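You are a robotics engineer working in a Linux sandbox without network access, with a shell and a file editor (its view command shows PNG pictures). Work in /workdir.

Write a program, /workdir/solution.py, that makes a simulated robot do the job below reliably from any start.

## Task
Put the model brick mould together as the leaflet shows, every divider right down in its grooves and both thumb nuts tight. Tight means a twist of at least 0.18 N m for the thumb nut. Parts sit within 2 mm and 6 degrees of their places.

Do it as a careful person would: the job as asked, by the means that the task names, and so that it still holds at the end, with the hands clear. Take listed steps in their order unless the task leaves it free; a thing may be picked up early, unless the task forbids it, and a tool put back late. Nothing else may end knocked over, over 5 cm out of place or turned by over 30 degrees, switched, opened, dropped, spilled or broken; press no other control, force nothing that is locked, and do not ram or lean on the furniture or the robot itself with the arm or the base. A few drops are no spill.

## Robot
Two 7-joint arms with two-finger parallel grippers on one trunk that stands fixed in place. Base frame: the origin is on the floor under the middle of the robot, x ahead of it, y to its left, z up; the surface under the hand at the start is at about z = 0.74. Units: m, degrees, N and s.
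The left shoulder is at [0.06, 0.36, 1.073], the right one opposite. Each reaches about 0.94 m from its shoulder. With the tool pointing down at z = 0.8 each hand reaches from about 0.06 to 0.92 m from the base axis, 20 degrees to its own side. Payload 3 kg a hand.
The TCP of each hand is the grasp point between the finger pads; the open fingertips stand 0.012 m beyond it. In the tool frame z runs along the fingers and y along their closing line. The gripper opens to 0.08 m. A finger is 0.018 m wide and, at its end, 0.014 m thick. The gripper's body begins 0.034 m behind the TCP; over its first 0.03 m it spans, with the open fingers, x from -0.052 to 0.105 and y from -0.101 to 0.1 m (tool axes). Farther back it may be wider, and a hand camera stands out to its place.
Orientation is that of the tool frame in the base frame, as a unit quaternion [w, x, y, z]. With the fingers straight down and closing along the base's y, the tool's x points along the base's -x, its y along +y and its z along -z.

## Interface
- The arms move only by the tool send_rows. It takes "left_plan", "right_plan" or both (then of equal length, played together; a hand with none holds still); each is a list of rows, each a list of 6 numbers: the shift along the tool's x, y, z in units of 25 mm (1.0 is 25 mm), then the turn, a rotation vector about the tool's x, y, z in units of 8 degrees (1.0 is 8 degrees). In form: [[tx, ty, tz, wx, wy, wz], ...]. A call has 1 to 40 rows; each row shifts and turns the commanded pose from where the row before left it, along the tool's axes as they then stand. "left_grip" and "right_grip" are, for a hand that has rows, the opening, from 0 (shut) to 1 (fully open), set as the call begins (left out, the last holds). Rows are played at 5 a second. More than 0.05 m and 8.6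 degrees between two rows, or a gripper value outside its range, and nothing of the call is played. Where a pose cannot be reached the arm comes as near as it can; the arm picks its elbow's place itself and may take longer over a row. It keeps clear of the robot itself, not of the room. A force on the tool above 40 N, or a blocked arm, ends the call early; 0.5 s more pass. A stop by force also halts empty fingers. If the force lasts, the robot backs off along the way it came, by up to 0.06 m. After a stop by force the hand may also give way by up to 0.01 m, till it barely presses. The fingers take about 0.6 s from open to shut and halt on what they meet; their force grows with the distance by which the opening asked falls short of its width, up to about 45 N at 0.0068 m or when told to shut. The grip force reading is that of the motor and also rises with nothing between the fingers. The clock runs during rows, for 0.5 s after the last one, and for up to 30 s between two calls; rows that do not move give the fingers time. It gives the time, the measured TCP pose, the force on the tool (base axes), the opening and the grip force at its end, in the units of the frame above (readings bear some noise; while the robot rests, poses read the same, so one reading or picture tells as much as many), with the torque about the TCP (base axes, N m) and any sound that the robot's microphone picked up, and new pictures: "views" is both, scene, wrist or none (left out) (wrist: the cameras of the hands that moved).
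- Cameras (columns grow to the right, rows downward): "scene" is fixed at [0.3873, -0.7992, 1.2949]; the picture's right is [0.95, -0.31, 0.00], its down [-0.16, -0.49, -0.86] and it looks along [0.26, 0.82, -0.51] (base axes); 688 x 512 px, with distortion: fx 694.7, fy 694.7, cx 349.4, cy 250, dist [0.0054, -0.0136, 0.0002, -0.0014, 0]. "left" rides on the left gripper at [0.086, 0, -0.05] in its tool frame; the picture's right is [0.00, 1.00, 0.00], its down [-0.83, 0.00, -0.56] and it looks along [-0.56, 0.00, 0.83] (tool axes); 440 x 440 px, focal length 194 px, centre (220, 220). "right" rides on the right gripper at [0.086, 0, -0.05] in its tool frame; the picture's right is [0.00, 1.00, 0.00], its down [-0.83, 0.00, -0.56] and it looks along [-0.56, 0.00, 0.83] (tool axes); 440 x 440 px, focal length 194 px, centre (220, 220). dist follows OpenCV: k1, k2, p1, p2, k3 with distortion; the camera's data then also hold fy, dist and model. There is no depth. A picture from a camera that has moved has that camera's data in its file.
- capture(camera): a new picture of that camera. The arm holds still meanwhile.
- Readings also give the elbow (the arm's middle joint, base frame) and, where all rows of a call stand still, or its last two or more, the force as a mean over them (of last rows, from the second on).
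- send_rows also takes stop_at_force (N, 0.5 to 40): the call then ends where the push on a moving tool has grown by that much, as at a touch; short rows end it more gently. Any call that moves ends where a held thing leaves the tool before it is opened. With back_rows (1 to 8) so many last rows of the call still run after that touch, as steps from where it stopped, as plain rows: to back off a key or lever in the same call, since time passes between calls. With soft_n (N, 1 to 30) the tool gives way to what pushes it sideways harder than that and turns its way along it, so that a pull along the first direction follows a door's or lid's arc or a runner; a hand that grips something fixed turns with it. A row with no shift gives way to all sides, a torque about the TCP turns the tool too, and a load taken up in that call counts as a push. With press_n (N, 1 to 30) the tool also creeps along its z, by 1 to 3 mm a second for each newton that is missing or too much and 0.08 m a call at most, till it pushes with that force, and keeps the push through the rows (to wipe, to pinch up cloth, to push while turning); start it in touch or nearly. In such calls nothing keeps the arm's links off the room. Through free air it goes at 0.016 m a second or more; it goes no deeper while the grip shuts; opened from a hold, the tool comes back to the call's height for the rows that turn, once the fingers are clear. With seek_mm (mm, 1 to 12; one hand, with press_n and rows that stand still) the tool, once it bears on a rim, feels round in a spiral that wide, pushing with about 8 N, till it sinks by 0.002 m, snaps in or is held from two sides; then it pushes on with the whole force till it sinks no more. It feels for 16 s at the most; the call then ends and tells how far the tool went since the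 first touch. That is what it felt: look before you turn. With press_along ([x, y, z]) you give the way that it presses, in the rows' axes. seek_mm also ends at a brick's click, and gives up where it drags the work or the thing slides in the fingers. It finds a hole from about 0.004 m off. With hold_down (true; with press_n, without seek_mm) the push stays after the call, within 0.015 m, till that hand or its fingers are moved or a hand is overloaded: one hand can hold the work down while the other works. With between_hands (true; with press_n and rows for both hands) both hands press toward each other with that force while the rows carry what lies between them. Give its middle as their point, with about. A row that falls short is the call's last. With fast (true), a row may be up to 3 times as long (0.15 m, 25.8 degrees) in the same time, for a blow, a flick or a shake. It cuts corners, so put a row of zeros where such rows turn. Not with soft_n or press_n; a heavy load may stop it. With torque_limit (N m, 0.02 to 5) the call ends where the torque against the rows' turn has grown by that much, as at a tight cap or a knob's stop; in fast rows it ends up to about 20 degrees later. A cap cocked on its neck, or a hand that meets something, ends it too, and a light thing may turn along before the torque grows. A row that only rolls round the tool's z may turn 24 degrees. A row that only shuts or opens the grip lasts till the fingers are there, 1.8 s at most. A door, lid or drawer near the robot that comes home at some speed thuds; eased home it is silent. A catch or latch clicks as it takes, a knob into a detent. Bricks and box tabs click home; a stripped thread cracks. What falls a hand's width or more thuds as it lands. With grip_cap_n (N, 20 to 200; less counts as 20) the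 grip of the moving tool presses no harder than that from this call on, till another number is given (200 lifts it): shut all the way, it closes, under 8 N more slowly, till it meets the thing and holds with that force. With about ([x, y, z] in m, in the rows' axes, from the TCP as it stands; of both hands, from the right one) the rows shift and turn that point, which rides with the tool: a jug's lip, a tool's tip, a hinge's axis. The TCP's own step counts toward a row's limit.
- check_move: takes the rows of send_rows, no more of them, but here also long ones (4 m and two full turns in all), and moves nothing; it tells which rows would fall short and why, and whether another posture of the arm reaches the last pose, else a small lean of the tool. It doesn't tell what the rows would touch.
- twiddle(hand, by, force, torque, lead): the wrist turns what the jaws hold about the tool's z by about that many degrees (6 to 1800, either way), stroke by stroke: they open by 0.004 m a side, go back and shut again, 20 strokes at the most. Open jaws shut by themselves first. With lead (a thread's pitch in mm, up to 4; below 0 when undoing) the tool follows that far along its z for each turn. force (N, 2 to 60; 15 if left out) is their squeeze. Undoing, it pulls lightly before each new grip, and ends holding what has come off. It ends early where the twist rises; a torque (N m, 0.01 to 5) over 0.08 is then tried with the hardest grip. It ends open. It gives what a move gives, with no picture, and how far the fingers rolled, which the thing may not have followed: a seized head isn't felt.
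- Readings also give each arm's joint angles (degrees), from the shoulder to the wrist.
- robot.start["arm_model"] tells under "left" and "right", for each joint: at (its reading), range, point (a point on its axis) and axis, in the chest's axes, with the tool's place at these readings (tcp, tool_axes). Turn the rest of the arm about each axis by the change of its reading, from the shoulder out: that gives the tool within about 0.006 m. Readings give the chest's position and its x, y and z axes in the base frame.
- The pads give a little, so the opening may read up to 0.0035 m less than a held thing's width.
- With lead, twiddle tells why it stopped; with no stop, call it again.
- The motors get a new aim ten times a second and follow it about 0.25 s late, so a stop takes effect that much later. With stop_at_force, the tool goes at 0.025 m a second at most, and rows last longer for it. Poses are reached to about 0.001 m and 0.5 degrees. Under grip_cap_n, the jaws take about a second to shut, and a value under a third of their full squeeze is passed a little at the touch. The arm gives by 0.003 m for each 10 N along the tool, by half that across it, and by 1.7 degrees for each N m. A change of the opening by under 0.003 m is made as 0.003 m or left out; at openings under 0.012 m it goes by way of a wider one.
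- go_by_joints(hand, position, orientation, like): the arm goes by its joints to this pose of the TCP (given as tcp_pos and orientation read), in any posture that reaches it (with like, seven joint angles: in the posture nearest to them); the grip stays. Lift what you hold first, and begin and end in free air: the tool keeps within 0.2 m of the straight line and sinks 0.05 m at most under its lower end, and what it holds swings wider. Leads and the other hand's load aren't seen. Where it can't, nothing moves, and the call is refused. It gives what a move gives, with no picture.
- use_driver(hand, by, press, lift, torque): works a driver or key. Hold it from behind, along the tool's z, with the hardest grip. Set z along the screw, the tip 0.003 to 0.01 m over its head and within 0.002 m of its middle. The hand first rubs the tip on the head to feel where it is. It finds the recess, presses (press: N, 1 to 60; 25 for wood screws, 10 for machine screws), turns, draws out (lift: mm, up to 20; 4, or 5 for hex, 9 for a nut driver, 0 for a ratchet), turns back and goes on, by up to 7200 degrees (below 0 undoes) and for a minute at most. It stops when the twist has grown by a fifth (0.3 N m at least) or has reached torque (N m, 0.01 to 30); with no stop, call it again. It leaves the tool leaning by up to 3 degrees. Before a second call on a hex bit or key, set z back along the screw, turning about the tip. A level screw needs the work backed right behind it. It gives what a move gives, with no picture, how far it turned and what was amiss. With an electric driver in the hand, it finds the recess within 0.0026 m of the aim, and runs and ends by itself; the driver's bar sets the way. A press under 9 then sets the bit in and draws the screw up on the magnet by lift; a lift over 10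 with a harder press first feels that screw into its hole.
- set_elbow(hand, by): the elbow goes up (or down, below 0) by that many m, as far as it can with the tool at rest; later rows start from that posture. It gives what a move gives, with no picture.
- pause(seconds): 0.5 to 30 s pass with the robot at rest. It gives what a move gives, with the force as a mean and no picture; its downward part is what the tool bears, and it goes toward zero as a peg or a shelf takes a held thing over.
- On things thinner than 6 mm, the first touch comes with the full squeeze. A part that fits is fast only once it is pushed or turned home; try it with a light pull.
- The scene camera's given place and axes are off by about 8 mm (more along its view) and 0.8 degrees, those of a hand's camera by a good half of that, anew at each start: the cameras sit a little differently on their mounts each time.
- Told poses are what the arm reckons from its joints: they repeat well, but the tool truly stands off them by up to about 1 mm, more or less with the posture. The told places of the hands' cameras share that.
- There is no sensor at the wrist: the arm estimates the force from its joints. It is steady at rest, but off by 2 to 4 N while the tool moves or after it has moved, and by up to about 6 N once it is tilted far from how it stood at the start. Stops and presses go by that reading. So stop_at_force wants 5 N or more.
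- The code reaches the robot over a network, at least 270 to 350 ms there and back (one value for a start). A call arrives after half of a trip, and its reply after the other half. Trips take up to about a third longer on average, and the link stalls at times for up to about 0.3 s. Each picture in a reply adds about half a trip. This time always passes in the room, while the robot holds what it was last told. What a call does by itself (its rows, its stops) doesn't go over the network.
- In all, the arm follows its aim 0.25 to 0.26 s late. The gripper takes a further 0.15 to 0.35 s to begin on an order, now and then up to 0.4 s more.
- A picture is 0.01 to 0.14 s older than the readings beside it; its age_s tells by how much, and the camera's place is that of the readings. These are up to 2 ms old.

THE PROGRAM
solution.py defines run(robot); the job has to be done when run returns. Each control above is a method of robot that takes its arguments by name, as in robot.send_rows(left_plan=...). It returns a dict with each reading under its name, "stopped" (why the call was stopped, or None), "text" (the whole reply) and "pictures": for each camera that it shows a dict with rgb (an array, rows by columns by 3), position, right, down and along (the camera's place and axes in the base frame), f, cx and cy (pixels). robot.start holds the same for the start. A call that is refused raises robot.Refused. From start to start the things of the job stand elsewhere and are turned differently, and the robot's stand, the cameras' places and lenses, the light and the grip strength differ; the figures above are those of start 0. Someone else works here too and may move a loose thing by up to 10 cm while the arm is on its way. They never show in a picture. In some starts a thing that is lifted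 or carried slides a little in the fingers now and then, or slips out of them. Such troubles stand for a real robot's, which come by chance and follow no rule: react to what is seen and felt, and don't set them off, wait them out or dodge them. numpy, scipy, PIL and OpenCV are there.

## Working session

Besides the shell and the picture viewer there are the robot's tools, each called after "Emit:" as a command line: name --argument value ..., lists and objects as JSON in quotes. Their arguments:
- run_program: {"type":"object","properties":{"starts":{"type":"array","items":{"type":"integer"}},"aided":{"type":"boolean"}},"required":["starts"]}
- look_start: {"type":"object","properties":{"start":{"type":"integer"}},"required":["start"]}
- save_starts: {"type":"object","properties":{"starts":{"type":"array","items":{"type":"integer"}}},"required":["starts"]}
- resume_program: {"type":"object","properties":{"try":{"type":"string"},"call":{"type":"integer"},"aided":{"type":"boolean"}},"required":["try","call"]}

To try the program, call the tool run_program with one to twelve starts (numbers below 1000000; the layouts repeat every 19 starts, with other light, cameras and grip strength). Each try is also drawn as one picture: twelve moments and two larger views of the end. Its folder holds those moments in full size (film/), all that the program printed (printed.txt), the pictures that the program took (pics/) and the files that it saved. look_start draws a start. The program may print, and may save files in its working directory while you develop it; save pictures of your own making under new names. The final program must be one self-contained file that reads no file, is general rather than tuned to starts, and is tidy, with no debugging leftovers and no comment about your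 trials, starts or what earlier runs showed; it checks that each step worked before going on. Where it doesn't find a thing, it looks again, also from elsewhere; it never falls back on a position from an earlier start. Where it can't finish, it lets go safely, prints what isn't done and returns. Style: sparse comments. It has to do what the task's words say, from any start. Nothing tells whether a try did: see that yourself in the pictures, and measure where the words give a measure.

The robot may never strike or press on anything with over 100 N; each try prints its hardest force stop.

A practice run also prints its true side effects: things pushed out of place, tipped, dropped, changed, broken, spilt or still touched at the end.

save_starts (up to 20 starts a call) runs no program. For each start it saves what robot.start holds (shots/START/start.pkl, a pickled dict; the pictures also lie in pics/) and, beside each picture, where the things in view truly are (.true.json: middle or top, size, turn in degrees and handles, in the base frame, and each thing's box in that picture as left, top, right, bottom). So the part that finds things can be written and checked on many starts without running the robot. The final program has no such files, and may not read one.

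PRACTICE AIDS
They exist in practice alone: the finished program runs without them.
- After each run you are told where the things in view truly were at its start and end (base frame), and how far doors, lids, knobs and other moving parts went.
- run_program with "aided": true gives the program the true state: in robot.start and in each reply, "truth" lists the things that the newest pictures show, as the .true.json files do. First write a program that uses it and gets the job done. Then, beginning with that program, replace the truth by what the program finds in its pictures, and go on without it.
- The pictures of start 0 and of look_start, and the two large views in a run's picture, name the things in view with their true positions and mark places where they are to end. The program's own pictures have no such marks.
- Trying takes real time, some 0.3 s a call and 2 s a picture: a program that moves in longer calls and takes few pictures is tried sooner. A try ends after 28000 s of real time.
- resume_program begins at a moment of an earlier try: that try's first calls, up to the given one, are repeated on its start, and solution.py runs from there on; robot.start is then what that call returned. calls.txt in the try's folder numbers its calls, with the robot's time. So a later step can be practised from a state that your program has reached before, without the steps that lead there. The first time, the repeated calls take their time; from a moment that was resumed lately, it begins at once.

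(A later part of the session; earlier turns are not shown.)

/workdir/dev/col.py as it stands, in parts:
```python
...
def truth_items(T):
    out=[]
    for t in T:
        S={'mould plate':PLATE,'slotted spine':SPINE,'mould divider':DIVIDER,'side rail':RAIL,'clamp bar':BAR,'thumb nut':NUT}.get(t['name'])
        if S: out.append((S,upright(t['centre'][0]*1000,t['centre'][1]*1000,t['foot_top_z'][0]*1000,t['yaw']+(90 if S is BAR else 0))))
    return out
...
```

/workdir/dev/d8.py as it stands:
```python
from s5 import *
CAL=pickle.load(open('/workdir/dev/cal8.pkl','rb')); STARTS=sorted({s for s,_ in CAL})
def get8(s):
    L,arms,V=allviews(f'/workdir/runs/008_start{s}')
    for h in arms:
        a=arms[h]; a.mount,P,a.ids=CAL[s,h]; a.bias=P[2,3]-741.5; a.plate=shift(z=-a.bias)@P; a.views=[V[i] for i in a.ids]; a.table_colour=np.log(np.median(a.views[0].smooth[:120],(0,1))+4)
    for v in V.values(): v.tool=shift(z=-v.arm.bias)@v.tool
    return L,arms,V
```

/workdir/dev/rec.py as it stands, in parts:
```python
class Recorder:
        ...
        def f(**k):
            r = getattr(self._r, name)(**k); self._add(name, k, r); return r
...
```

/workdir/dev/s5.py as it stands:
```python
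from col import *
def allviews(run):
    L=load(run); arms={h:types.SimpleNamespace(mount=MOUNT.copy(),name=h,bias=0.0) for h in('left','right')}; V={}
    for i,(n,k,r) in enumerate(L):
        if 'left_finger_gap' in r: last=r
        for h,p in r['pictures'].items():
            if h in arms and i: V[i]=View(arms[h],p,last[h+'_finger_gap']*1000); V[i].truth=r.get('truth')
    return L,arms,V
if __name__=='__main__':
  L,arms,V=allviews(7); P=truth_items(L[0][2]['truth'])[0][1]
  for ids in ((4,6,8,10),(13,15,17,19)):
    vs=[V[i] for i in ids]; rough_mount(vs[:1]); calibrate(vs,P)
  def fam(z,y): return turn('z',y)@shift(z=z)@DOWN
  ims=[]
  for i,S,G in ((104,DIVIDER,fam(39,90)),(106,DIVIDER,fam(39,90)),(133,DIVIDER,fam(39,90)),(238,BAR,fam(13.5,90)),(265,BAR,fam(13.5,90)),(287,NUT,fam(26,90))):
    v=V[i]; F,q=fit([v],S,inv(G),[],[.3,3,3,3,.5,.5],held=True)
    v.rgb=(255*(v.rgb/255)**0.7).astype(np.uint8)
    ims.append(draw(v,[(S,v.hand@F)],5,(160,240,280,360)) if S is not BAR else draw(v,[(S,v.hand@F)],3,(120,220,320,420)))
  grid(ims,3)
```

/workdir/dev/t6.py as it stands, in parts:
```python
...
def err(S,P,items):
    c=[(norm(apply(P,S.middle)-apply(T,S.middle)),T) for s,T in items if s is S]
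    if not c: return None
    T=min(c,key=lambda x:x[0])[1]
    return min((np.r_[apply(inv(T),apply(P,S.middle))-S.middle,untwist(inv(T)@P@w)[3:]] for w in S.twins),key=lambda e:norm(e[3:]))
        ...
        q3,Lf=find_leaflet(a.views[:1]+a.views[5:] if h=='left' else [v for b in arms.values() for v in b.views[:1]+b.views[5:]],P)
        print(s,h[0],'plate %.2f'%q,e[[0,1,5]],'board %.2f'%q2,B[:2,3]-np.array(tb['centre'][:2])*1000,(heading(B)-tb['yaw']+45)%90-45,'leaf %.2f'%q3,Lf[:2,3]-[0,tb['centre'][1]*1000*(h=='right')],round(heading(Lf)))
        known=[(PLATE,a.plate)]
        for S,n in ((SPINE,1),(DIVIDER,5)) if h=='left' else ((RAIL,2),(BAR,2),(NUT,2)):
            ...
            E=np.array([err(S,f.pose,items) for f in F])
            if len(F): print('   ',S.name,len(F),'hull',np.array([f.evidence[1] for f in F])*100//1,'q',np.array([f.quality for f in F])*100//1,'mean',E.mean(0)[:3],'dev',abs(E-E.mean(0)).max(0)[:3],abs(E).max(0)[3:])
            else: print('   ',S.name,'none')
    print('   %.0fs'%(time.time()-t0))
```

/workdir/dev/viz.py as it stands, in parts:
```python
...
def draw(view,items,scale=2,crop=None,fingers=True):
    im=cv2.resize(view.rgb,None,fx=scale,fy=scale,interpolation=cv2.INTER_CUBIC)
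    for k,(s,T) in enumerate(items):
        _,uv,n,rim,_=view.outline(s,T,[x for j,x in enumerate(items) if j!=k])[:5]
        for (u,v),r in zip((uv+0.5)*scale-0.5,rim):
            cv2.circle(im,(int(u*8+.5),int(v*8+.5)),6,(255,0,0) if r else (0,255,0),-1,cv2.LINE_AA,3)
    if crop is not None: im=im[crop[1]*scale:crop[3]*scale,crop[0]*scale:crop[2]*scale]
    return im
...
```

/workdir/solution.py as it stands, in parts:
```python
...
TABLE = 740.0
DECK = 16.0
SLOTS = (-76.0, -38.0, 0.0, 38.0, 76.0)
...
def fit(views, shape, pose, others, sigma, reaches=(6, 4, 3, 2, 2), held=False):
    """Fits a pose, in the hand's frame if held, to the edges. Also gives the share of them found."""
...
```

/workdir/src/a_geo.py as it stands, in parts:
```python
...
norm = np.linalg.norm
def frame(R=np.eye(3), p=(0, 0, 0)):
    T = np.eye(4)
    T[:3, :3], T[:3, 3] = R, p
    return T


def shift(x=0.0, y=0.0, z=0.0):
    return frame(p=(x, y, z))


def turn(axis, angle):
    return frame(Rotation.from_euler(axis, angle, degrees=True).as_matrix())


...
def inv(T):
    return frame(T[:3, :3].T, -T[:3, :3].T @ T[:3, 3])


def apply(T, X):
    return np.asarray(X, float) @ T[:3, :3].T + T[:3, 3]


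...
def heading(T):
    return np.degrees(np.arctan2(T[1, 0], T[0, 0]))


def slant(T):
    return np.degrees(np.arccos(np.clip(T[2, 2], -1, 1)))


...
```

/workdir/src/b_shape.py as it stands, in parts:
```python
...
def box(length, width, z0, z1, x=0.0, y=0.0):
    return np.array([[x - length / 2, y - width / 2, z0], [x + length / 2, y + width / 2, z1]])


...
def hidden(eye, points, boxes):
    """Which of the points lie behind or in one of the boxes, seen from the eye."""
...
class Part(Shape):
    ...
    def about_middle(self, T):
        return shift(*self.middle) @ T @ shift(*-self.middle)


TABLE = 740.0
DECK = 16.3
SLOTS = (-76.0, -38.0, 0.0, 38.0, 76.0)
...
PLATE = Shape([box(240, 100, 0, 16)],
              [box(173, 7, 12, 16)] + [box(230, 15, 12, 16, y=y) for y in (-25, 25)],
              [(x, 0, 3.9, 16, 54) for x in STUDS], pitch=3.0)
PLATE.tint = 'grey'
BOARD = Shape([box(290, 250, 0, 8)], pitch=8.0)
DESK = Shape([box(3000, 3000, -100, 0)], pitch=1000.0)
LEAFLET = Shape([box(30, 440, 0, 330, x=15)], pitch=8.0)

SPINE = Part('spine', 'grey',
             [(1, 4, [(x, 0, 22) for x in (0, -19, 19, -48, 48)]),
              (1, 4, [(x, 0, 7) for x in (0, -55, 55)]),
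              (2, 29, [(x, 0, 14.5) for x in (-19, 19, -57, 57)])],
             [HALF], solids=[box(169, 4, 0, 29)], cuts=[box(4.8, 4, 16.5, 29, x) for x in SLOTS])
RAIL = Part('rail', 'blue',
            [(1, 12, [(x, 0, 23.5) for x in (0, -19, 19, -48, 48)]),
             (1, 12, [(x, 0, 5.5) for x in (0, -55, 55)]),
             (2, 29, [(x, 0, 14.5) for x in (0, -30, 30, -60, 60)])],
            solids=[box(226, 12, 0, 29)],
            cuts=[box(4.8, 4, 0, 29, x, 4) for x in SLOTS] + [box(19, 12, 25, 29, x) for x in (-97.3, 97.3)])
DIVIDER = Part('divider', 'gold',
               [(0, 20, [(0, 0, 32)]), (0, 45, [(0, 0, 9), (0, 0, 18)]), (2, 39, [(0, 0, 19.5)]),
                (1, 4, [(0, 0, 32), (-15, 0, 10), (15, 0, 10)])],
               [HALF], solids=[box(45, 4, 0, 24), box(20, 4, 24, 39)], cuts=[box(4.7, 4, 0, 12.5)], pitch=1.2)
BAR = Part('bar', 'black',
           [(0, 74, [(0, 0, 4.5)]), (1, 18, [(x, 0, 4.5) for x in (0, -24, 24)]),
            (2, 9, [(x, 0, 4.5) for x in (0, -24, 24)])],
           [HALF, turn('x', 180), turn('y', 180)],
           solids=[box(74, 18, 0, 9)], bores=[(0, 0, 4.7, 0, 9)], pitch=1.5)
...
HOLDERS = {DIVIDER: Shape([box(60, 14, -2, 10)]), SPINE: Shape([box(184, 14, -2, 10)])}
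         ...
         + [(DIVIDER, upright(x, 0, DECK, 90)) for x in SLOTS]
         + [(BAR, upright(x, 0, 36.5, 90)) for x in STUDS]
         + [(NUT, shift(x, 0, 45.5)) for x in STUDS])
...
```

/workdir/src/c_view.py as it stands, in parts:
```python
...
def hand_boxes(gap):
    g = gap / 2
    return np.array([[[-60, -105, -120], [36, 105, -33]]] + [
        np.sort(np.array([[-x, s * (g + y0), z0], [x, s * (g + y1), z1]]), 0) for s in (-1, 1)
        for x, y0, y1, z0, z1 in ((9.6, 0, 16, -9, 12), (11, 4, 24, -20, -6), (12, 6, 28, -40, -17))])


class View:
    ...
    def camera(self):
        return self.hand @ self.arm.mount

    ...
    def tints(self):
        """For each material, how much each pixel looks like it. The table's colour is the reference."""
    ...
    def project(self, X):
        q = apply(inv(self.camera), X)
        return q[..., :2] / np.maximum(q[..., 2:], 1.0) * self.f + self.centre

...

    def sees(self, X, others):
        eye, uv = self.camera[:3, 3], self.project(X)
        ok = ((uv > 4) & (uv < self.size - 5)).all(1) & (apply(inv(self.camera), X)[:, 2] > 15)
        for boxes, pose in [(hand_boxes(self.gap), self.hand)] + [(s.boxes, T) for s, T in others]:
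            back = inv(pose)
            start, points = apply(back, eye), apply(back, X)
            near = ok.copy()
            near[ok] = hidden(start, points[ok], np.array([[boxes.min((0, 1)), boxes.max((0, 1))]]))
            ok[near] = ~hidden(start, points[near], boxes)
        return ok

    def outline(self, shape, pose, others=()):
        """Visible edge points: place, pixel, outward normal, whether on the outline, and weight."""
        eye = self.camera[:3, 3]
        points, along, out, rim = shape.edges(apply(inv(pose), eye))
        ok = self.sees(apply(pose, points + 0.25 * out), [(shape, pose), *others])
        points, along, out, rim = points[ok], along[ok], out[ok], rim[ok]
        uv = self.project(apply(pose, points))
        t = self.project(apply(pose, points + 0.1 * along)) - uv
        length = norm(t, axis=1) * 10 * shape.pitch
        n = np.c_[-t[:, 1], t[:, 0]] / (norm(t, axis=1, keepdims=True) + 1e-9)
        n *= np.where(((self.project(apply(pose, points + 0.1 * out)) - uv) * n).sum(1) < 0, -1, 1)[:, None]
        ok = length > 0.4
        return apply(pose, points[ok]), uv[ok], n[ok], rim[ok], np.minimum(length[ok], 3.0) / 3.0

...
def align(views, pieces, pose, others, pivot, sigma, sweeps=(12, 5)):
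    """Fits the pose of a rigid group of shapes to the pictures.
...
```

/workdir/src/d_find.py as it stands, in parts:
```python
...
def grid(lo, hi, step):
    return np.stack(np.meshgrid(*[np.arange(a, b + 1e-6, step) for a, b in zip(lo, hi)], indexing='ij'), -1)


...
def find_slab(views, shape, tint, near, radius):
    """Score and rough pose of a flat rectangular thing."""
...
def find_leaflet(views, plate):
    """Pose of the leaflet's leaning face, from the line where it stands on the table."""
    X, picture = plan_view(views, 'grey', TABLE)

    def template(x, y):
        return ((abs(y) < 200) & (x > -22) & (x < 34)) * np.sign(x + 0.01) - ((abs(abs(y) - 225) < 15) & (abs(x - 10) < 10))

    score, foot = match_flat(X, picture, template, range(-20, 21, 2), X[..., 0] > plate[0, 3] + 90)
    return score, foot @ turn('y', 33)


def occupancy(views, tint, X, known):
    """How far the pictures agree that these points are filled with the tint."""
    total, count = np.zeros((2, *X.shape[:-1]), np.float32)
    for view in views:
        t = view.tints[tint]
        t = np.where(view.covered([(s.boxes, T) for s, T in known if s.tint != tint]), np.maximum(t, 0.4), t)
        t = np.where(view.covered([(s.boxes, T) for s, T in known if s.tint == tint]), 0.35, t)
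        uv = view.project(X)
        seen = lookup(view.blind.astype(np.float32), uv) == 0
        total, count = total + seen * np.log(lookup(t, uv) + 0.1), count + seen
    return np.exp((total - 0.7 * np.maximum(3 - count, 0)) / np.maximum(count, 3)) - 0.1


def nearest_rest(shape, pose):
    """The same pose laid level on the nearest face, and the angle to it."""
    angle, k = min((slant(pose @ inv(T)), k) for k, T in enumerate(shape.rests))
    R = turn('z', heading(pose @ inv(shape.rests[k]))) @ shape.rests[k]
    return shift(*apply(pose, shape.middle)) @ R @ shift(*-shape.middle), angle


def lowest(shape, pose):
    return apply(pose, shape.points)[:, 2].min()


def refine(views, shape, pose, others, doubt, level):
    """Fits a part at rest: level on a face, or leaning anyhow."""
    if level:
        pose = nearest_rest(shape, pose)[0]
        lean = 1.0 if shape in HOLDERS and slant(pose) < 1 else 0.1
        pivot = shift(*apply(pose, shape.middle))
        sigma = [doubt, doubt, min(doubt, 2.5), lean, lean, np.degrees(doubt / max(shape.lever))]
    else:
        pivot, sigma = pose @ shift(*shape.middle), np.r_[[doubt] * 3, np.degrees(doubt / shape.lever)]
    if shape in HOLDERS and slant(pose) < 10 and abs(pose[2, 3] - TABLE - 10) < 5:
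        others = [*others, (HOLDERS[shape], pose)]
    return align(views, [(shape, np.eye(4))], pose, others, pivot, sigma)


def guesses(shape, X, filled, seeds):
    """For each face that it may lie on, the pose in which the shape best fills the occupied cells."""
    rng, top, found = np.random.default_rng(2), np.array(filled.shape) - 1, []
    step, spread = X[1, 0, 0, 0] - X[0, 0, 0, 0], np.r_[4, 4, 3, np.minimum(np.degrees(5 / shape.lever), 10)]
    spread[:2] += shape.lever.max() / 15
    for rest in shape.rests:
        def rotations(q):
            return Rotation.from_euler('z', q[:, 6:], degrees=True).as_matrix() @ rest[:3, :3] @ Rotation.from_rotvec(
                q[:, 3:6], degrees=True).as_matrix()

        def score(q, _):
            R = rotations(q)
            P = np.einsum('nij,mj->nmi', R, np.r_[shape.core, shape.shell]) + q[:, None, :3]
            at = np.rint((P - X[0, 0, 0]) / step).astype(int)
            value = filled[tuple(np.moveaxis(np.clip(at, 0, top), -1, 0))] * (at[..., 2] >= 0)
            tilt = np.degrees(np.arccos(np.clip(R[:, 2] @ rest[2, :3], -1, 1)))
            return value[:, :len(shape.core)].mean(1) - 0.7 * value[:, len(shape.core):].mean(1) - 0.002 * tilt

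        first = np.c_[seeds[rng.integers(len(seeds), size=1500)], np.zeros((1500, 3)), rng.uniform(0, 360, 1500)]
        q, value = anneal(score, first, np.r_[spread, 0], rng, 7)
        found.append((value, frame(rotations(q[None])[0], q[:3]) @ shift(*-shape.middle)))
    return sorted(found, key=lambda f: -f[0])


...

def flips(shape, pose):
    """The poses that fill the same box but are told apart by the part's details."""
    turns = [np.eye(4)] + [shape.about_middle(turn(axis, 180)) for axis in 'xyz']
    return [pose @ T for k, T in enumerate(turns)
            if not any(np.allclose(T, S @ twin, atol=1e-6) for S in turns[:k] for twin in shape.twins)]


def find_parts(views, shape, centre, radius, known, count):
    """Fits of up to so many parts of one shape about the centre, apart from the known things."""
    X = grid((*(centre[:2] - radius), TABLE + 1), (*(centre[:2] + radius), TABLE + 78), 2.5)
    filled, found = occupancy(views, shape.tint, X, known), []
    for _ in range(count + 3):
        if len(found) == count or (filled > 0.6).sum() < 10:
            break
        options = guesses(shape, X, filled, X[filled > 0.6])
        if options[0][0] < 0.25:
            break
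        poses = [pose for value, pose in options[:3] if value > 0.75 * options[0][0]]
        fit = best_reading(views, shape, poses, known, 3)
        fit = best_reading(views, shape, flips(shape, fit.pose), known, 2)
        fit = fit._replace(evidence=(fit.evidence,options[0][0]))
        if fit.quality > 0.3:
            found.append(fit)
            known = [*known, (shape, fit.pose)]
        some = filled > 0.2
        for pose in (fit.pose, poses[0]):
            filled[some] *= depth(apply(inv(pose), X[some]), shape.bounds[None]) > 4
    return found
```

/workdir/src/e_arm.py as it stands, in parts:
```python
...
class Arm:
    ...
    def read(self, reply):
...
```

```bash
cd /workdir; export OMP_NUM_THREADS=1 OPENBLAS_NUM_THREADS=1; cat > dev/t7.py <<'E'
from d8 import *
ims=[]
for s in STARTS:
    L,arms,V=get8(s); T={str(t) for v in V.values() for t in (v.truth or []) if 'leaf' in t['name']}
    print(s,*T, [t['centre'][1] for t in L[0][2]['truth'] if 'clamp parts' in t['name']])
    if s in (12,3):
        vs=[v for b in arms.values() for v in b.views[:1]+b.views[5:]]
        q,Lf=find_leaflet(vs,arms['left'].plate)
        for v in (arms['right'].views[0],arms['right'].views[5],arms['right'].views[7],arms['left'].views[7]): ims.append(draw(v,[(LEAFLET,Lf)],1))
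grid(ims,4)
E
python3 dev/t7.py | cut -c1-220
```

```text
0 {'name': 'mould leaflet', 'centre': [0.976, 0.004, 0.873], 'size': [0.42, 0.193, 0.265], 'yaw': -91.0, 'tilt': 0, 'foot_top_z': [0.74, 1.005]} [-0.263]
3 {'name': 'mould leaflet', 'centre': [0.975, 0.065, 0.873], 'size': [0.42, 0.193, 0.265], 'yaw': -90.0, 'tilt': 0, 'foot_top_z': [0.74, 1.005]} [-0.236]
5 {'name': 'mould leaflet', 'centre': [0.983, -0.041, 0.873], 'size': [0.42, 0.193, 0.265], 'yaw': -91.0, 'tilt': 0, 'foot_top_z': [0.74, 1.005]} [-0.32]
6 {'name': 'mould leaflet', 'centre': [0.972, 0.083, 0.873], 'size': [0.42, 0.193, 0.265], 'yaw': -91.0, 'tilt': 0, 'foot_top_z': [0.74, 1.005]} [-0.22]
7 {'name': 'mould leaflet', 'centre': [0.975, -0.035, 0.873], 'size': [0.42, 0.193, 0.265], 'yaw': -90.0, 'tilt': 0, 'foot_top_z': [0.74, 1.005]} [-0.335]
9 {'name': 'mould leaflet', 'centre': [0.975, 0.115, 0.873], 'size': [0.42, 0.193, 0.265], 'yaw': -90.0, 'tilt': 0, 'foot_top_z': [0.74, 1.005]} [-0.169]
10 {'name': 'mould leaflet', 'centre': [0.981, 0.091, 0.873], 'size': [0.42, 0.193, 0.265], 'yaw': -88.0, 'tilt': 0, 'foot_top_z': [0.74, 1.005]} [-0.178]
12 {'name': 'mould leaflet', 'centre': [0.989, 0.057, 0.873], 'size': [0.42, 0.193, 0.265], 'yaw': -90.0, 'tilt': 0, 'foot_top_z': [0.74, 1.005]} [-0.202]
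14 {'name': 'mould leaflet', 'centre': [0.985, 0.082, 0.873], 'size': [0.42, 0.193, 0.265], 'yaw': -90.0, 'tilt': 0, 'foot_top_z': [0.74, 1.005]} [-0.22]
15 {'name': 'mould leaflet', 'centre': [0.975, 0.065, 0.873], 'size': [0.42, 0.193, 0.265], 'yaw': -90.0, 'tilt': 0, 'foot_top_z': [0.74, 1.005]} [-0.222]
16 {'name': 'mould leaflet', 'centre': [0.983, 0.131, 0.873], 'size': [0.42, 0.193, 0.265], 'yaw': -90.0, 'tilt': 0, 'foot_top_z': [0.74, 1.005]} [-0.17]
18 {'name': 'mould leaflet', 'centre': [0.975, 0.183, 0.873], 'size': [0.42, 0.193, 0.265], 'yaw': -89.0, 'tilt': 0, 'foot_top_z': [0.74, 1.005]} [-0.12]Traceback (most recent call last):
  File "/workdir/dev/t7.py", line 10, in <module>
    grid(ims,4)
    ~~~~^^^^^^^
TypeError: grid() missing 1 required positional argument: 'step'
```

View /workdir/m1.png

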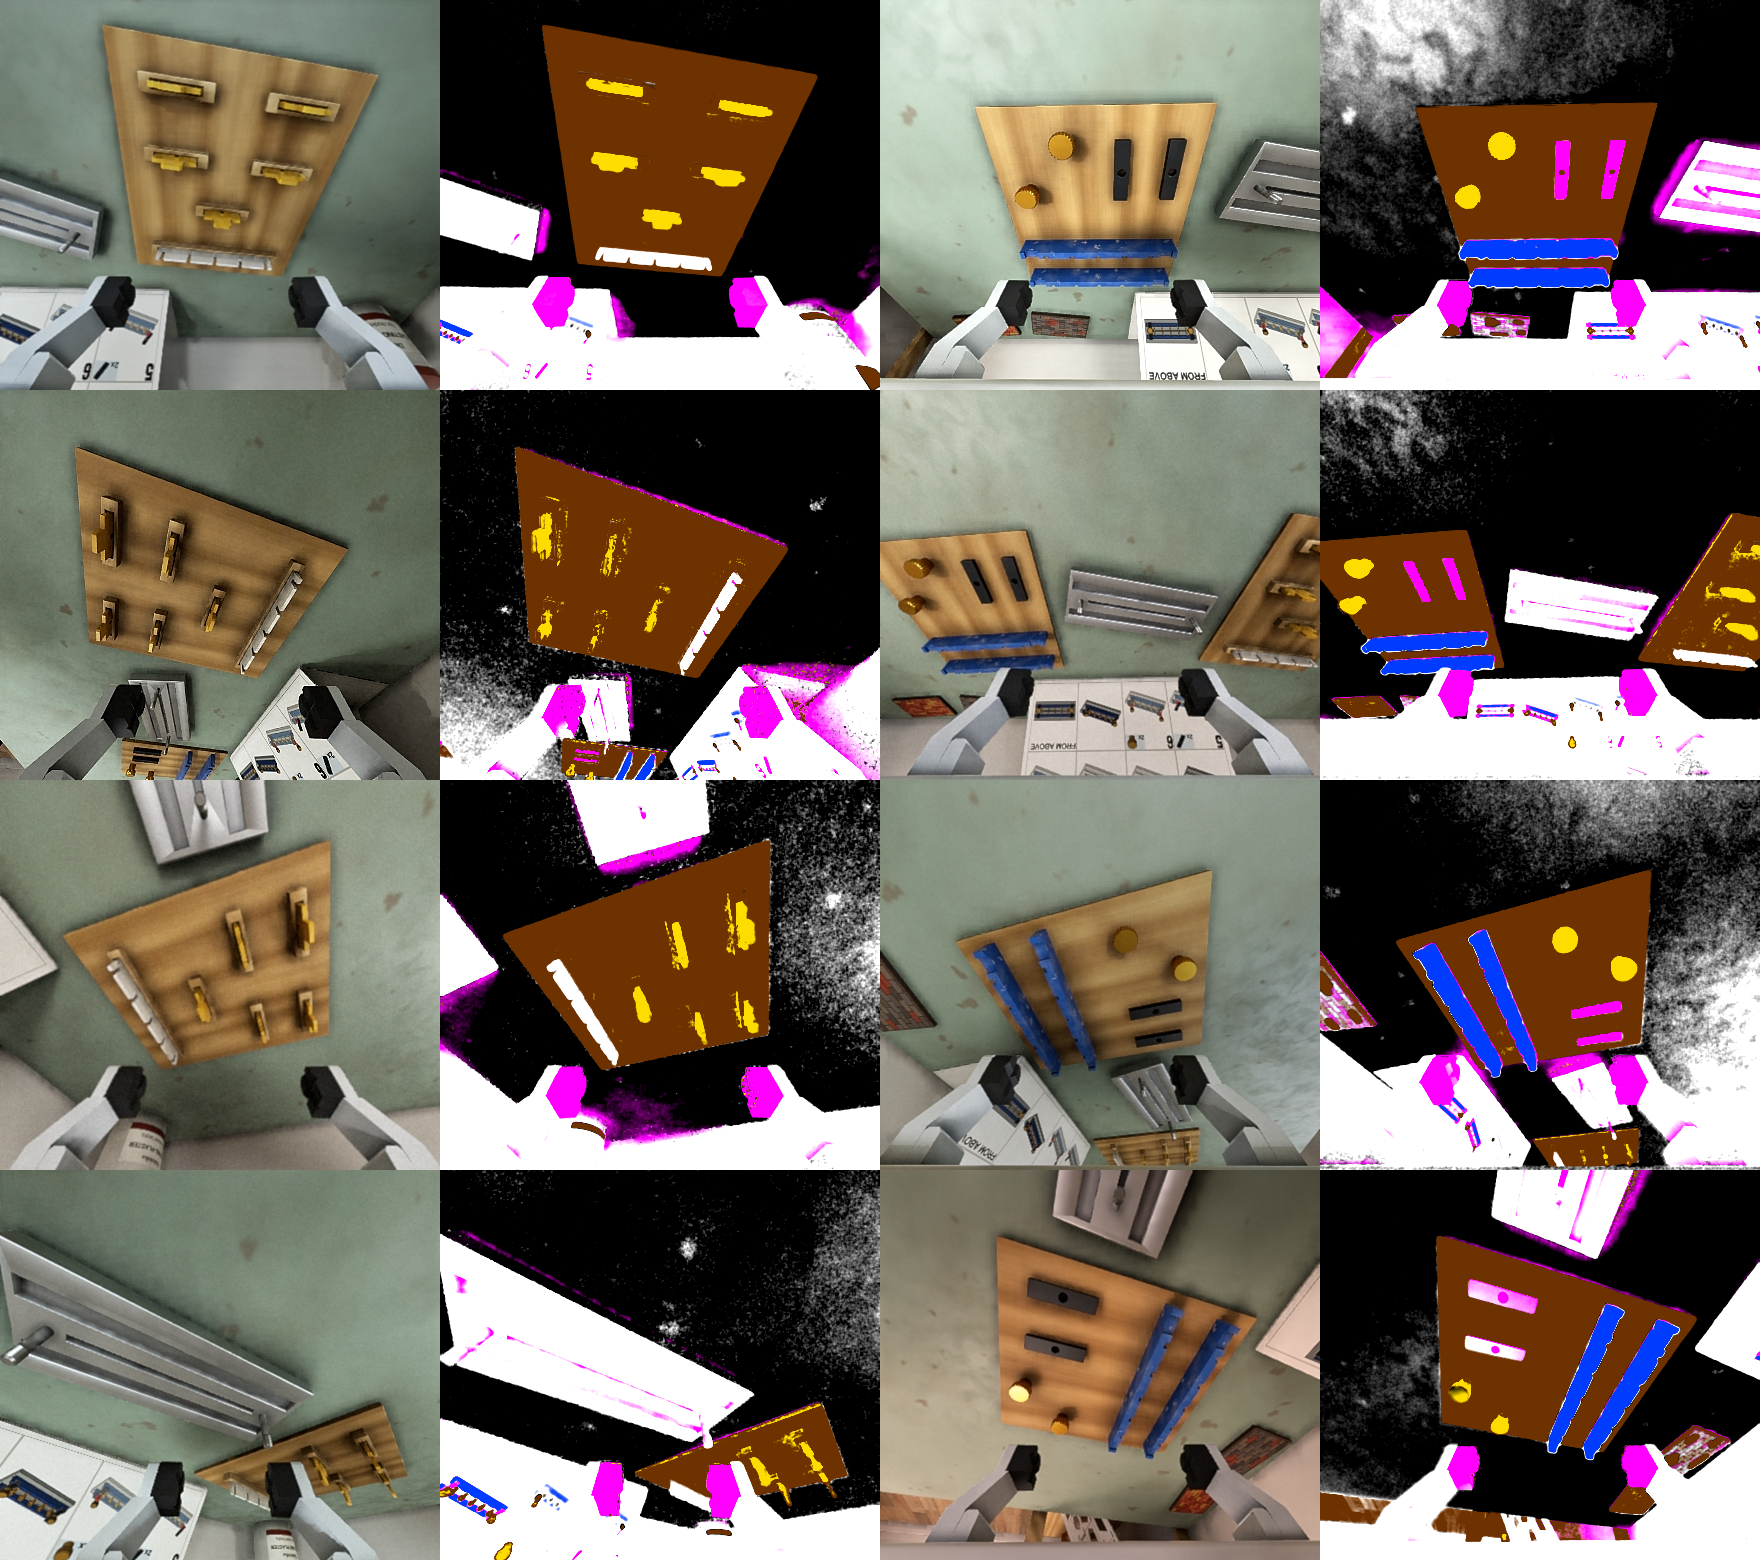

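```bash
cd /workdir; export OMP_NUM_THREADS=1 OPENBLAS_NUM_THREADS=1; sed -i 's/\bgrid(/lattice(/g' src/d_find.py; sed -i 's/741\.5/742.0/' dev/d8.py; python3 - <<'E'
s=open('src/d_find.py').read()
s=s.replace("return score, foot @ turn('y', 33)","return score, foot @ shift(-4) @ turn('y', 34)")
i=s.index("def refine("); j=s.index("def guesses")
s=s[:i]+'''def floor_under(shape, pose, others):
    """Height of the level surface that the part would come to rest on."""
    X, level = apply(pose, shape.points[::3]), TABLE
    for other, T in others:
        if slant(T) < 3 and other is not DESK:
            P = apply(inv(T), X)[:, None, :2]
            under = ((P > other.boxes[:, 0, :2]) & (P < other.boxes[:, 1, :2])).all(2).sum(0) > 3
            tops = other.boxes[under, 1, 2] + T[2, 3]
            level = max([level, *tops[tops < max(X[:, 2].min() + 5, TABLE + 19 * (other in (BOARD, PLATE)))]])
    return level


def in_holder(shape, pose):
    return shape in HOLDERS and slant(pose) < 10 and abs(pose[2, 3] - TABLE - 10) < 5


def refine(views, shape, pose, others, doubt, level):
    """Fits a part at rest: level on a face, or leaning anyhow."""
    if level:
        pose = nearest_rest(shape, pose)[0]
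        pose = shift(z=floor_under(shape, pose, others) - lowest(shape, pose)) @ pose
        pose = shift(z=2 * in_holder(shape, pose)) @ pose
        lean = 1.0 if in_holder(shape, pose) else 0.1
        pivot = shift(*apply(pose, shape.middle))
        sigma = [doubt, doubt, 0.7, lean, lean / 4, np.degrees(doubt / max(shape.lever))]
        pivot = pivot @ turn('z', heading(pose))
    else:
        pivot, sigma = pose @ shift(*shape.middle), np.r_[[doubt] * 3, np.degrees(doubt / shape.lever)]
    if in_holder(shape, pose):
        others = [*others, (HOLDERS[shape], pose)]
    return align(views, [(shape, np.eye(4))], pose, others, pivot, sigma)


'''+s[j:]
s=s.replace('''        poses = [pose for value, pose in options[:3] if value > 0.75 * options[0][0]]
''','''        poses = [pose for k, (value, pose) in enumerate(options)
                 if value > 0.7 * options[0][0] and (k < 3 or slant(pose) < 30)]
''')
open('src/d_find.py','w').write(s)
s=open('src/b_shape.py').read()
s=s.replace("box(30, 440, 0, 330, x=15)","box(30, 430, 0, 330, x=15)").replace("DECK = 16.3","DECK = 16.0").replace("11.5)","11.2)").replace("36.5, 90","36.2, 90").replace("45.5))","45.2))").replace("PLATE.tint = 'grey'\n","").replace("DESK = ","PLATE.tint, BOARD.tint = 'grey', 'wood'\nDESK = ")
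open('src/b_shape.py','w').write(s)
s=open('dev/t6.py').read()
s=s.replace("known=[(PLATE,a.plate)]","known=[(PLATE,a.plate),(BOARD,B)]")
s=s.replace("        print(s,h[0],'plate","        if 0: print(s,h[0],'plate")
s=s.replace("if len(F): print('   ',S.name,","if len(F) and (len(F)<n or abs(E-E.mean(0))[:,:3].max()>.9 or abs(E[:,3:5]).max()>1 or abs(E[:,2]).max()>1.2 or min(f.quality for f in F)<.5): print(s,S.name,").replace("else: print('   ',S.name,'none')","elif not F: print(s,S.name,'none')").replace("    print('   %.0fs'%(time.time()-t0))\n","")
open('dev/t6.py','w').write(s)
E
(python3 dev/t6.py 0 3 5 6 9 10 > /tmp/a.txt &  python3 dev/t6.py 7 12 14 15 16 18 > /tmp/b.txt; wait); cat /tmp/a.txt /tmp/b.txt | sed 's/  */ /g; s/\.\]/]/g; s/\. / /g'
```

```text
5 rail 2 hull [71 67] q [88 76] mean [-1.2 1.3 0.2] dev [0.2 0.1 0 ] [ 0.1 180 0.1]
10 rail 2 hull [71 66] q [75 52] mean [-0.4 0.1 0.1] dev [0.1 0.1 0.2] [180 0.8 0.5]
7 divider 5 hull [62 56 53 50 46] q [73 70 59 70 59] mean [ 0.9 -1.6 -0 ] dev [0.4 0.9 0.1] [0.3 0 0.4]
12 divider 5 hull [61 58 59 56 51] q [64 48 52 45 48] mean [-0 1.5 -0.4] dev [0.4 0.3 0.2] [0.1 0 0.6]
```

```bash
cd /workdir; export OMP_NUM_THREADS=1 OPENBLAS_NUM_THREADS=1; sed -i 's/for s, T in known if s.tint != tint\])/for s, T in known if s not in (BOARD, PLATE)])/' src/d_find.py; cat > dev/t7.py <<'E'
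from t6 import *
np.set_printoptions(precision=1)
r0=m.refine
def rr(views,shape,pose,others,doubt,level):
    f=r0(views,shape,pose,others,doubt,level); print('  ',level,err(shape,pose,items),'->',err(shape,f.pose,items),'%.0f %.2f'%f[1:]); return f
m.refine=rr
for s in (5,10):
    L,arms,V=get8(s); items=truth_items(L[0][2]['truth']); a=arms['right']
    q2,B=find_slab(a.views[5:],BOARD,'wood',np.array([700,a.plate[1,3]-285]),150)
    print(s); F=find_parts(a.views[5:],RAIL,B[:3,3],175,[(PLATE,a.plate),(BOARD,B)],2)
E
python3 dev/t7.py
```

```text
5
   True [ -1.4  13.8 -15.7 -91.9  -0.9   2.3] -> [ -0.4   5.8  -9.2 -90.   -1.3   1.3] 76 0.21
   False [ -1.4  13.8 -15.7 -91.9  -0.9   2.3] -> [ -3.6  11.9 -17.5 -75.7   0.1   1.5] 124 0.54
   True [ -2.3   5.3  -8.5   1.4 180.    1.5] -> [ -0.9   1.2   0.   -0.2 180.    0. ] 308 0.75
   True [ -3.6  13.3 -15.4  94.6  -1.5   0.3] -> [-4.8 16.9 -8.7 90.   0.1  0.1] -35 -0.06
   False [ -3.6  13.3 -15.4  94.6  -1.5   0.3] -> [ -3.   11.3 -16.8 105.1  -0.6   0.2] 31 0.07
   True [ 1.2  6.6 -5.8 -8.9  0.4  2.7] -> [-0.9  1.2  0.1  0.  -0.   0.2] 333 0.77
   False [ 1.2  6.6 -5.8 -8.9  0.4  2.7] -> [-0.9  1.6 -0.   1.6 -0.1  0.1] 334 0.77
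   True [-0.9  1.2  0.1  0.  -0.   0.2] -> [-1.   1.2  0.1  0.  -0.   0.1] 331 0.77
   True [  -0.9    1.2    0.1 -180.    -0.2   -0. ] -> [ -1.2   1.1   0.2 180.    0.2   0. ] 249 0.45
   False [  -0.9    1.2    0.1 -180.    -0.2   -0. ] -> [ -1.    1.1   0.1 179.9   0.1   0.4] 305 0.51
   True [ -0.9   1.2   0.1  -0.2 180.    0. ] -> [ -1.1   1.1   0.1  -0.2 180.    0. ] 311 0.76
   True [  -0.9    1.2    0.1    0.     0.  -179.8] -> [  -1.     1.2    0.1    0.     0.  -179.9] 271 0.47
   False [  -0.9    1.2    0.1    0.     0.  -179.8] -> [  -1.1    1.1    0.2    0.2   -0.  -179.9] 367 0.56
   True [  4.    0.6   2.5 -87.4   0.1   1.6] -> [  3.9   3.2  -8.6 -90.    0.2  -0.2] 67 0.18
   False [  4.    0.6   2.5 -87.4   0.1   1.6] -> [  5.7  -3.7   4.3 -84.7   0.1   0.6] 165 0.32
   True [  5.1   1.2  -0.5 102.9   3.2   0.5] -> [ 4.3  9.7 -8.2 90.   0.2  0.2] 55 0.07
   False [  5.1   1.2  -0.5 102.9   3.2   0.5] -> [  3.1   4.6  -1.9 119.6   1.6  -0.7] 41 0.06
   True [  -1.8   -4.8    5.6   -0.5 -178.7    7.9] -> [ -1.4   1.3   0.2  -0.1 180.    0. ] 456 0.88
   False [  -1.8   -4.8    5.6   -0.5 -178.7    7.9] -> [  -1.5    1.2    0.4    0.1 -180.    -0.3] 456 0.88
   True [-1.7 -5.1  8.  -2.5  0.4  2.4] -> [-1.3  1.3  0.2  0.   0.   0.1] 523 0.94
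   True [-1.3  1.3  0.2  0.   0.   0.1] -> [-1.3  1.4  0.2  0.   0.   0.1] 336 0.81
   True [  -1.3    1.3    0.2 -180.    -0.1    0. ] -> [ -1.5   1.3   0.2 180.    0.1   0. ] 206 0.36
   False [  -1.3    1.3    0.2 -180.    -0.1    0. ] -> [  -1.4    1.3    0.2 -180.    -0.1   -0. ] 335 0.49
   True [  -1.3    1.3    0.2    0.1 -180.    -0. ] -> [ -1.4   1.3   0.2  -0.1 180.    0. ] 456 0.88
   True [  -1.3    1.3    0.2   -0.     0.  -179.9] -> [  -1.2    1.4    0.1   -0.     0.  -179.9] 239 0.41
   False [  -1.3    1.3    0.2   -0.     0.  -179.9] -> [  -1.3    1.4    0.2   -0.     0.3 -179.9] 292 0.46
10
   True [  0.3  11.9 -14.7 -90.7  -0.3   2. ] -> [ -0.3   5.4  -8.9 -90.   -0.5   0.5] 42 0.11
   False [  0.3  11.9 -14.7 -90.7  -0.3   2. ] -> [  0.6   9.1 -16.4 -78.7   0.3  -0. ] 153 0.47
   True [  1.9   3.6  -6.8   3.3 179.2   2.9] -> [ -0.2   0.1   0.1   0.8 180.    0. ] 288 0.69
   True [ -0.6  10.5 -15.   91.   -0.2  -0.1] -> [ 0.9  3.7 -9.2 90.  -0.4 -0.4] -26 -0.04
   False [ -0.6  10.5 -15.   91.   -0.2  -0.1] -> [  1.6   8.9 -16.4 100.7  -0.6  -0.2] 40 0.08
   True [  -3.9    5.2   -4.6   -1.4  -16.4 -178.1] -> [ -0.4   0.2  -0.1  -0.   -0.  179.5] 217 0.36
   False [  -3.9    5.2   -4.6   -1.4  -16.4 -178.1] -> [ -0.3   1.1  -0.9   0.4  -1.6 179.8] 206 0.35
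   True [ -0.2   0.1   0.1   0.8 180.    0. ] -> [ -0.3   0.    0.2   0.8 180.    0. ] 287 0.68
   True [ -0.2   0.1   0.1  -0.   -0.  179.5] -> [ -0.4   0.1   0.2  -0.   -0.  179.6] 405 0.56
   False [ -0.2   0.1   0.1  -0.   -0.  179.5] -> [  0.    0.5   0.1  -0.2  -1.7 179.5] 244 0.42
   True [-0.2  0.1  0.1  0.  -0.  -0.5] -> [-0.1  0.2  0.   0.  -0.  -0.5] 307 0.70
   True [  -0.2    0.1    0.1 -180.     0.8   -0. ] -> [  -0.3    0.     0.3 -180.     0.6   -0. ] 353 0.52
   False [  -0.2    0.1    0.1 -180.     0.8   -0. ] -> [  -0.5   -0.1    0.5 -179.6    0.9   -0.4] 335 0.51
   True [  1.4  -0.3   1.8 -89.6   0.5   1.3] -> [  2.1   2.1  -8.8 -90.    0.5  -0.5] 61 0.16
   False [  1.4  -0.3   1.8 -89.6   0.5   1.3] -> [ -0.9  -4.8   4.1 -89.6   0.6   1.6] 169 0.32
   True [ 2.8 -2.   4.1 90.5 -0.  -1.4] -> [ 4.2  2.1 -8.7 90.  -0.5 -0.5] -23 -0.04
   False [ 2.8 -2.   4.1 90.5 -0.  -1.4] -> [-0.4 -6.   5.6 92.7 -0.5 -0.5] 78 0.10
   True [ 3.7 -5.3  8.9 -5.8  0.4  2.6] -> [-0.1  0.1 -0.   0.  -0.  -0.4] 319 0.75
   False [ 3.7 -5.3  8.9 -5.8  0.4  2.6] -> [ 0.3 -0.2  0.7  0.9  0.4 -0.1] 453 0.84
   True [ 0.3 -0.2  0.7  0.9  0.4 -0.1] -> [-0.1  0.2 -0.1  0.  -0.  -0.4] 318 0.75
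   True [   0.3   -0.2    0.7 -179.1    0.2    0.6] -> [ -0.3   0.   -0.  180.   -0.8   0. ] 183 0.32
   False [   0.3   -0.2    0.7 -179.1    0.2    0.6] -> [  -0.2    0.2    0.  -179.6    0.7   -0. ] 181 0.31
   True [   0.3   -0.2    0.7   -0.2 -179.6   -1.5] -> [ -0.3   0.2  -0.1   0.7 180.    0. ] 285 0.70
   True [  0.3  -0.2   0.7   0.6  -1.5 179.8] -> [ -0.1   0.1  -0.1  -0.   -0.  179.6] 217 0.36
   False [  0.3  -0.2   0.7   0.6  -1.5 179.8] -> [ -0.2   0.3  -0.   -0.2  -1.1 179.5] 220 0.37
```

```bash
cd /workdir; export OMP_NUM_THREADS=1 OPENBLAS_NUM_THREADS=1; python3 - <<'E'
s=open('src/c_view.py').read()
i=s.index("    def sees("); j=s.index("    def outline")
s=s[:i]+'''    def sees(self, X, own, others):
        """Which points are in the picture and unhidden. Other things may touch them without hiding them."""
        eye, uv = self.camera[:3, 3], self.project(X)
        ok = ((uv > 4) & (uv < self.size - 5)).all(1) & (apply(inv(self.camera), X)[:, 2] > 15)
        nearer = X + 2.5 * (eye - X) / norm(eye - X, axis=1, keepdims=True)
        for boxes, pose, P in [(hand_boxes(self.gap), self.hand, X), (*own, X)] + [(s.boxes, T, nearer) for s, T in others]:
            start, points, near = apply(inv(pose), eye), apply(inv(pose), P), ok.copy()
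            near[ok] = hidden(start, points[ok], np.array([[boxes.min((0, 1)), boxes.max((0, 1))]]))
            ok[near] = ~hidden(start, points[near], boxes)
        return ok

'''+s[j:]
s=s.replace("[(shape, pose), *others])","(shape.boxes, pose), others)")
open('src/c_view.py','w').write(s)
E
(python3 dev/t6.py 0 3 5 6 9 10 > /tmp/a.txt &  python3 dev/t6.py 7 12 14 15 16 18 > /tmp/b.txt; wait); cat /tmp/a.txt /tmp/b.txt | sed 's/  */ /g; s/\.\]/]/g; s/\. / /g'
cat > dev/t7.py <<'E'
from t6 import *
np.set_printoptions(precision=1)
ims=[]
for s in (14,15,16):
    L,arms,V=get8(s); items=truth_items(L[0][2]['truth']); ks=sorted(V)
    for i,(n,k,r) in enumerate(L):
        if r.get('stopped') and 'left the tool' in r['stopped']:
            vs=[V[j] for j in ks if j>i][:3]; a=vs[0].arm; p=np.array(r[a.name+'_tcp_pos'])*1000
            S={14:SPINE,15:RAIL if p[0]>750 else BAR,16:RAIL}[s]
            B=find_slab(a.views[5:],BOARD,'wood',np.array([700,a.plate[1,3]+(285 if a.name=='left' else -285)]),150)[1]
            known=[(PLATE,a.plate),(BOARD,B)]+[x for x in items if x[0] is not PLATE and not(x[0] is S and norm(x[1][:2,3]-p[:2])<30)and not(S is BAR is x[0])]
            F=find_parts(vs,S,p,150,known,1)
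            print(s,S.name,[(apply(f.pose,S.middle),f.pose[:3,:3].ravel(),f[1:]) for f in F])
            ims+=[draw(v,[(S,f.pose) for f in F],1)[20:330] for v in vs]
grid(ims,3)
E
python3 dev/t7.py
```

```text
3 divider 5 hull [87 79 77 73 45] q [66 67 64 59 35] mean [ 1.9 0.6 -0 ] dev [3.8 0.6 1.1] [ 0.3 90 0.3]
9 divider 5 hull [86 81 77 66 63] q [62 60 57 55 49] mean [ 1 0.2 -0.2] dev [0.6 0.5 0.2] [0.3 0 0.4]
12 divider 5 hull [84 77 75 75 63] q [62 52 48 44 47] mean [ 0 1.5 -0.4] dev [0.6 0.3 0.2] [0.2 0 0.6]
16 divider 5 hull [86 80 78 73 68] q [57 59 61 59 53] mean [ 0 -0.8 -0.3] dev [0.9 0.7 0.4] [0.2 0 1 ]
14 spine [(array([786.7, 354.9, 764.8]), array([ 0.1, -1. , -0. ,  1. ,  0.1, -0. ,  0. , -0. ,  1. ]), ((np.float64(316.5066970365656), np.float64(0.705721177004721)), np.float64(0.6705002446660425)))]
15 rail [(array([ 835.6, -226. ,  754.5]), array([-0.,  0.,  1., -1., -0., -0.,  0., -1.,  0.]), ((np.float64(623.8945823140895), np.float64(0.8199237938408996)), np.float64(0.9316438348872547)))]
15 bar [(array([634.3,  21.1, 762.1]), array([ 1. , -0.1,  0. ,  0.1,  1. , -0. , -0. ,  0. ,  1. ]), ((np.float64(164.9959325377274), np.float64(0.7090325166369549)), np.float64(0.6573002838578745)))]
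16 rail [(array([ 837.1, -170.9,  753.9]), array([-0.,  0.,  1., -1., -0., -0.,  0., -1.,  0.]), ((np.float64(577.3115334048626), np.float64(0.8304862761048751)), np.float64(0.9097139877157722)))]
```

```bash
cd /workdir; export OMP_NUM_THREADS=1 OPENBLAS_NUM_THREADS=1; cat > dev/t7.py <<'E'
from t6 import *
np.set_printoptions(precision=1)
r0=m.refine; log=[]
def rr(views,shape,pose,others,doubt,level):
    f=r0(views,shape,pose,others,doubt,level); log.append(('  ',level,err(shape,pose,items),'->',err(shape,f.pose,items),'%.0f %.2f'%f[1:])); return f
m.refine=rr
L,arms,V=get8(3); items=truth_items(L[0][2]['truth']); a=arms['left']
q2,B=find_slab(a.views[5:],BOARD,'wood',np.array([700,a.plate[1,3]+285]),150)
F=find_parts(a.views[5:],DIVIDER,B[:3,3],175,[(PLATE,a.plate),(BOARD,B)],5)
for l in log[-12:]: print(*l)
ims=[draw(v,[(DIVIDER,f.pose) for f in F],2,(90,70,370,300)) for v in a.views[5:]]
ims+=[cv2.resize(np.dstack([v.tints['gold']*255]*3).astype(np.uint8)[70:300,90:370],None,fx=2,fy=2) for v in a.views[5:]]
grid(ims,3)
E
python3 dev/t7.py
```

```text
   True [   1.4    0.9   -0.2 -179.8   -0.5   -0. ] -> [  0.4  -0.   -2.  180.   -1.9   0. ] 25 0.14
   False [   1.4    0.9   -0.2 -179.8   -0.5   -0. ] -> [  0.2   0.3  -0.8 178.6  -0.8   0.5] 31 0.17
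   True [ 3.9  3.8 11.8 10.6 81.5 17.6] -> [ 5.6  0.1  1.  -0.2 90.   0.2] 55 0.35
   False [ 3.9  3.8 11.8 10.6 81.5 17.6] -> [ 3.4 -0.4  6.6  4.2 78.8 16.2] 21 0.15
   True [-12.   -4.7  16.7 173.8  10.7  -4.2] -> [ -11.9    1.4   -1.7 -180.    -1.9    0. ] 33 0.21
   False [-12.   -4.7  16.7 173.8  10.7  -4.2] -> [ -12.7   -2.8   12.6    2.1 -176.6    3.4] 15 0.09
   True [10.6 -3.9 28.1  0.9 -0.2 -3.8] -> [12.5  0.7 -0.1  0.2 -0.  -6.2] 10 0.09
   False [10.6 -3.9 28.1  0.9 -0.2 -3.8] -> [12.3 -5.4 28.4  2.2 -2.3  1.3] -2 -0.01
   True [ 5.6  0.1  1.  -0.2 90.   0.2] -> [ 5.7  0.1  1.1  0.1 90.  -0.1] 54 0.35
   False [ 5.6  0.1  1.  -0.2 90.   0.2] -> [ 5.8 -0.8 -1.2 -3.9 90.5 -2.1] 60 0.42
   True [  5.6   0.1   1.    0.2 -90.    0.2] -> [  5.7   0.3   1.1   0.2 -90.    0.2] 31 0.20
   False [  5.6   0.1   1.    0.2 -90.    0.2] -> [  6.2   0.5   1.8   3.6 -89.9   1. ] 33 0.21
```

```bash
cd /workdir; export OMP_NUM_THREADS=1 OPENBLAS_NUM_THREADS=1; python3 - <<'E'
s=open('src/d_find.py').read()
i=s.index("def flips("); j=s.index("def find_parts")
s=s[:i]+'''def flips(shape, pose):
    """The poses that fill nearly the same box but are told apart by the part's details."""
    size, turns = shape.bounds[1] - shape.bounds[0], [np.eye(4)]
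    for R in Rotation.create_group('O').as_matrix():
        T = shape.about_middle(frame(R))
        if abs(abs(R) @ size - size).max() < 7 and not any(
                np.allclose(T, S @ twin, atol=1e-6) for S in turns for twin in shape.twins):
            turns.append(T)
    return [pose @ T for T in turns]


'''+s[j:]
s=s.replace("        fit = fit._replace(evidence=(fit.evidence,options[0][0]))\n","")
open('src/d_find.py','w').write(s)
s=open('dev/t6.py').read()
s=s.replace("'hull',np.array([f.evidence[1] for f in F])*100//1,","")
open('dev/t6.py','w').write(s)
E
(python3 dev/t6.py 0 3 5 6 9 10 > /tmp/a.txt &  python3 dev/t6.py 7 12 14 15 16 18 > /tmp/b.txt; wait); cat /tmp/a.txt /tmp/b.txt | sed 's/  */ /g; s/\.\]/]/g; s/\. / /g'
```

```text
9 divider 5 q [62 60 57 55 49] mean [ 1 0.2 -0.2] dev [0.6 0.5 0.2] [0.3 0 0.4]
12 divider 5 q [62 52 48 44 47] mean [ 0 1.5 -0.4] dev [0.6 0.3 0.2] [0.2 0 0.6]
16 divider 5 q [57 59 61 59 53] mean [ 0 -0.8 -0.3] dev [0.9 0.7 0.4] [0.2 0 1 ]
```

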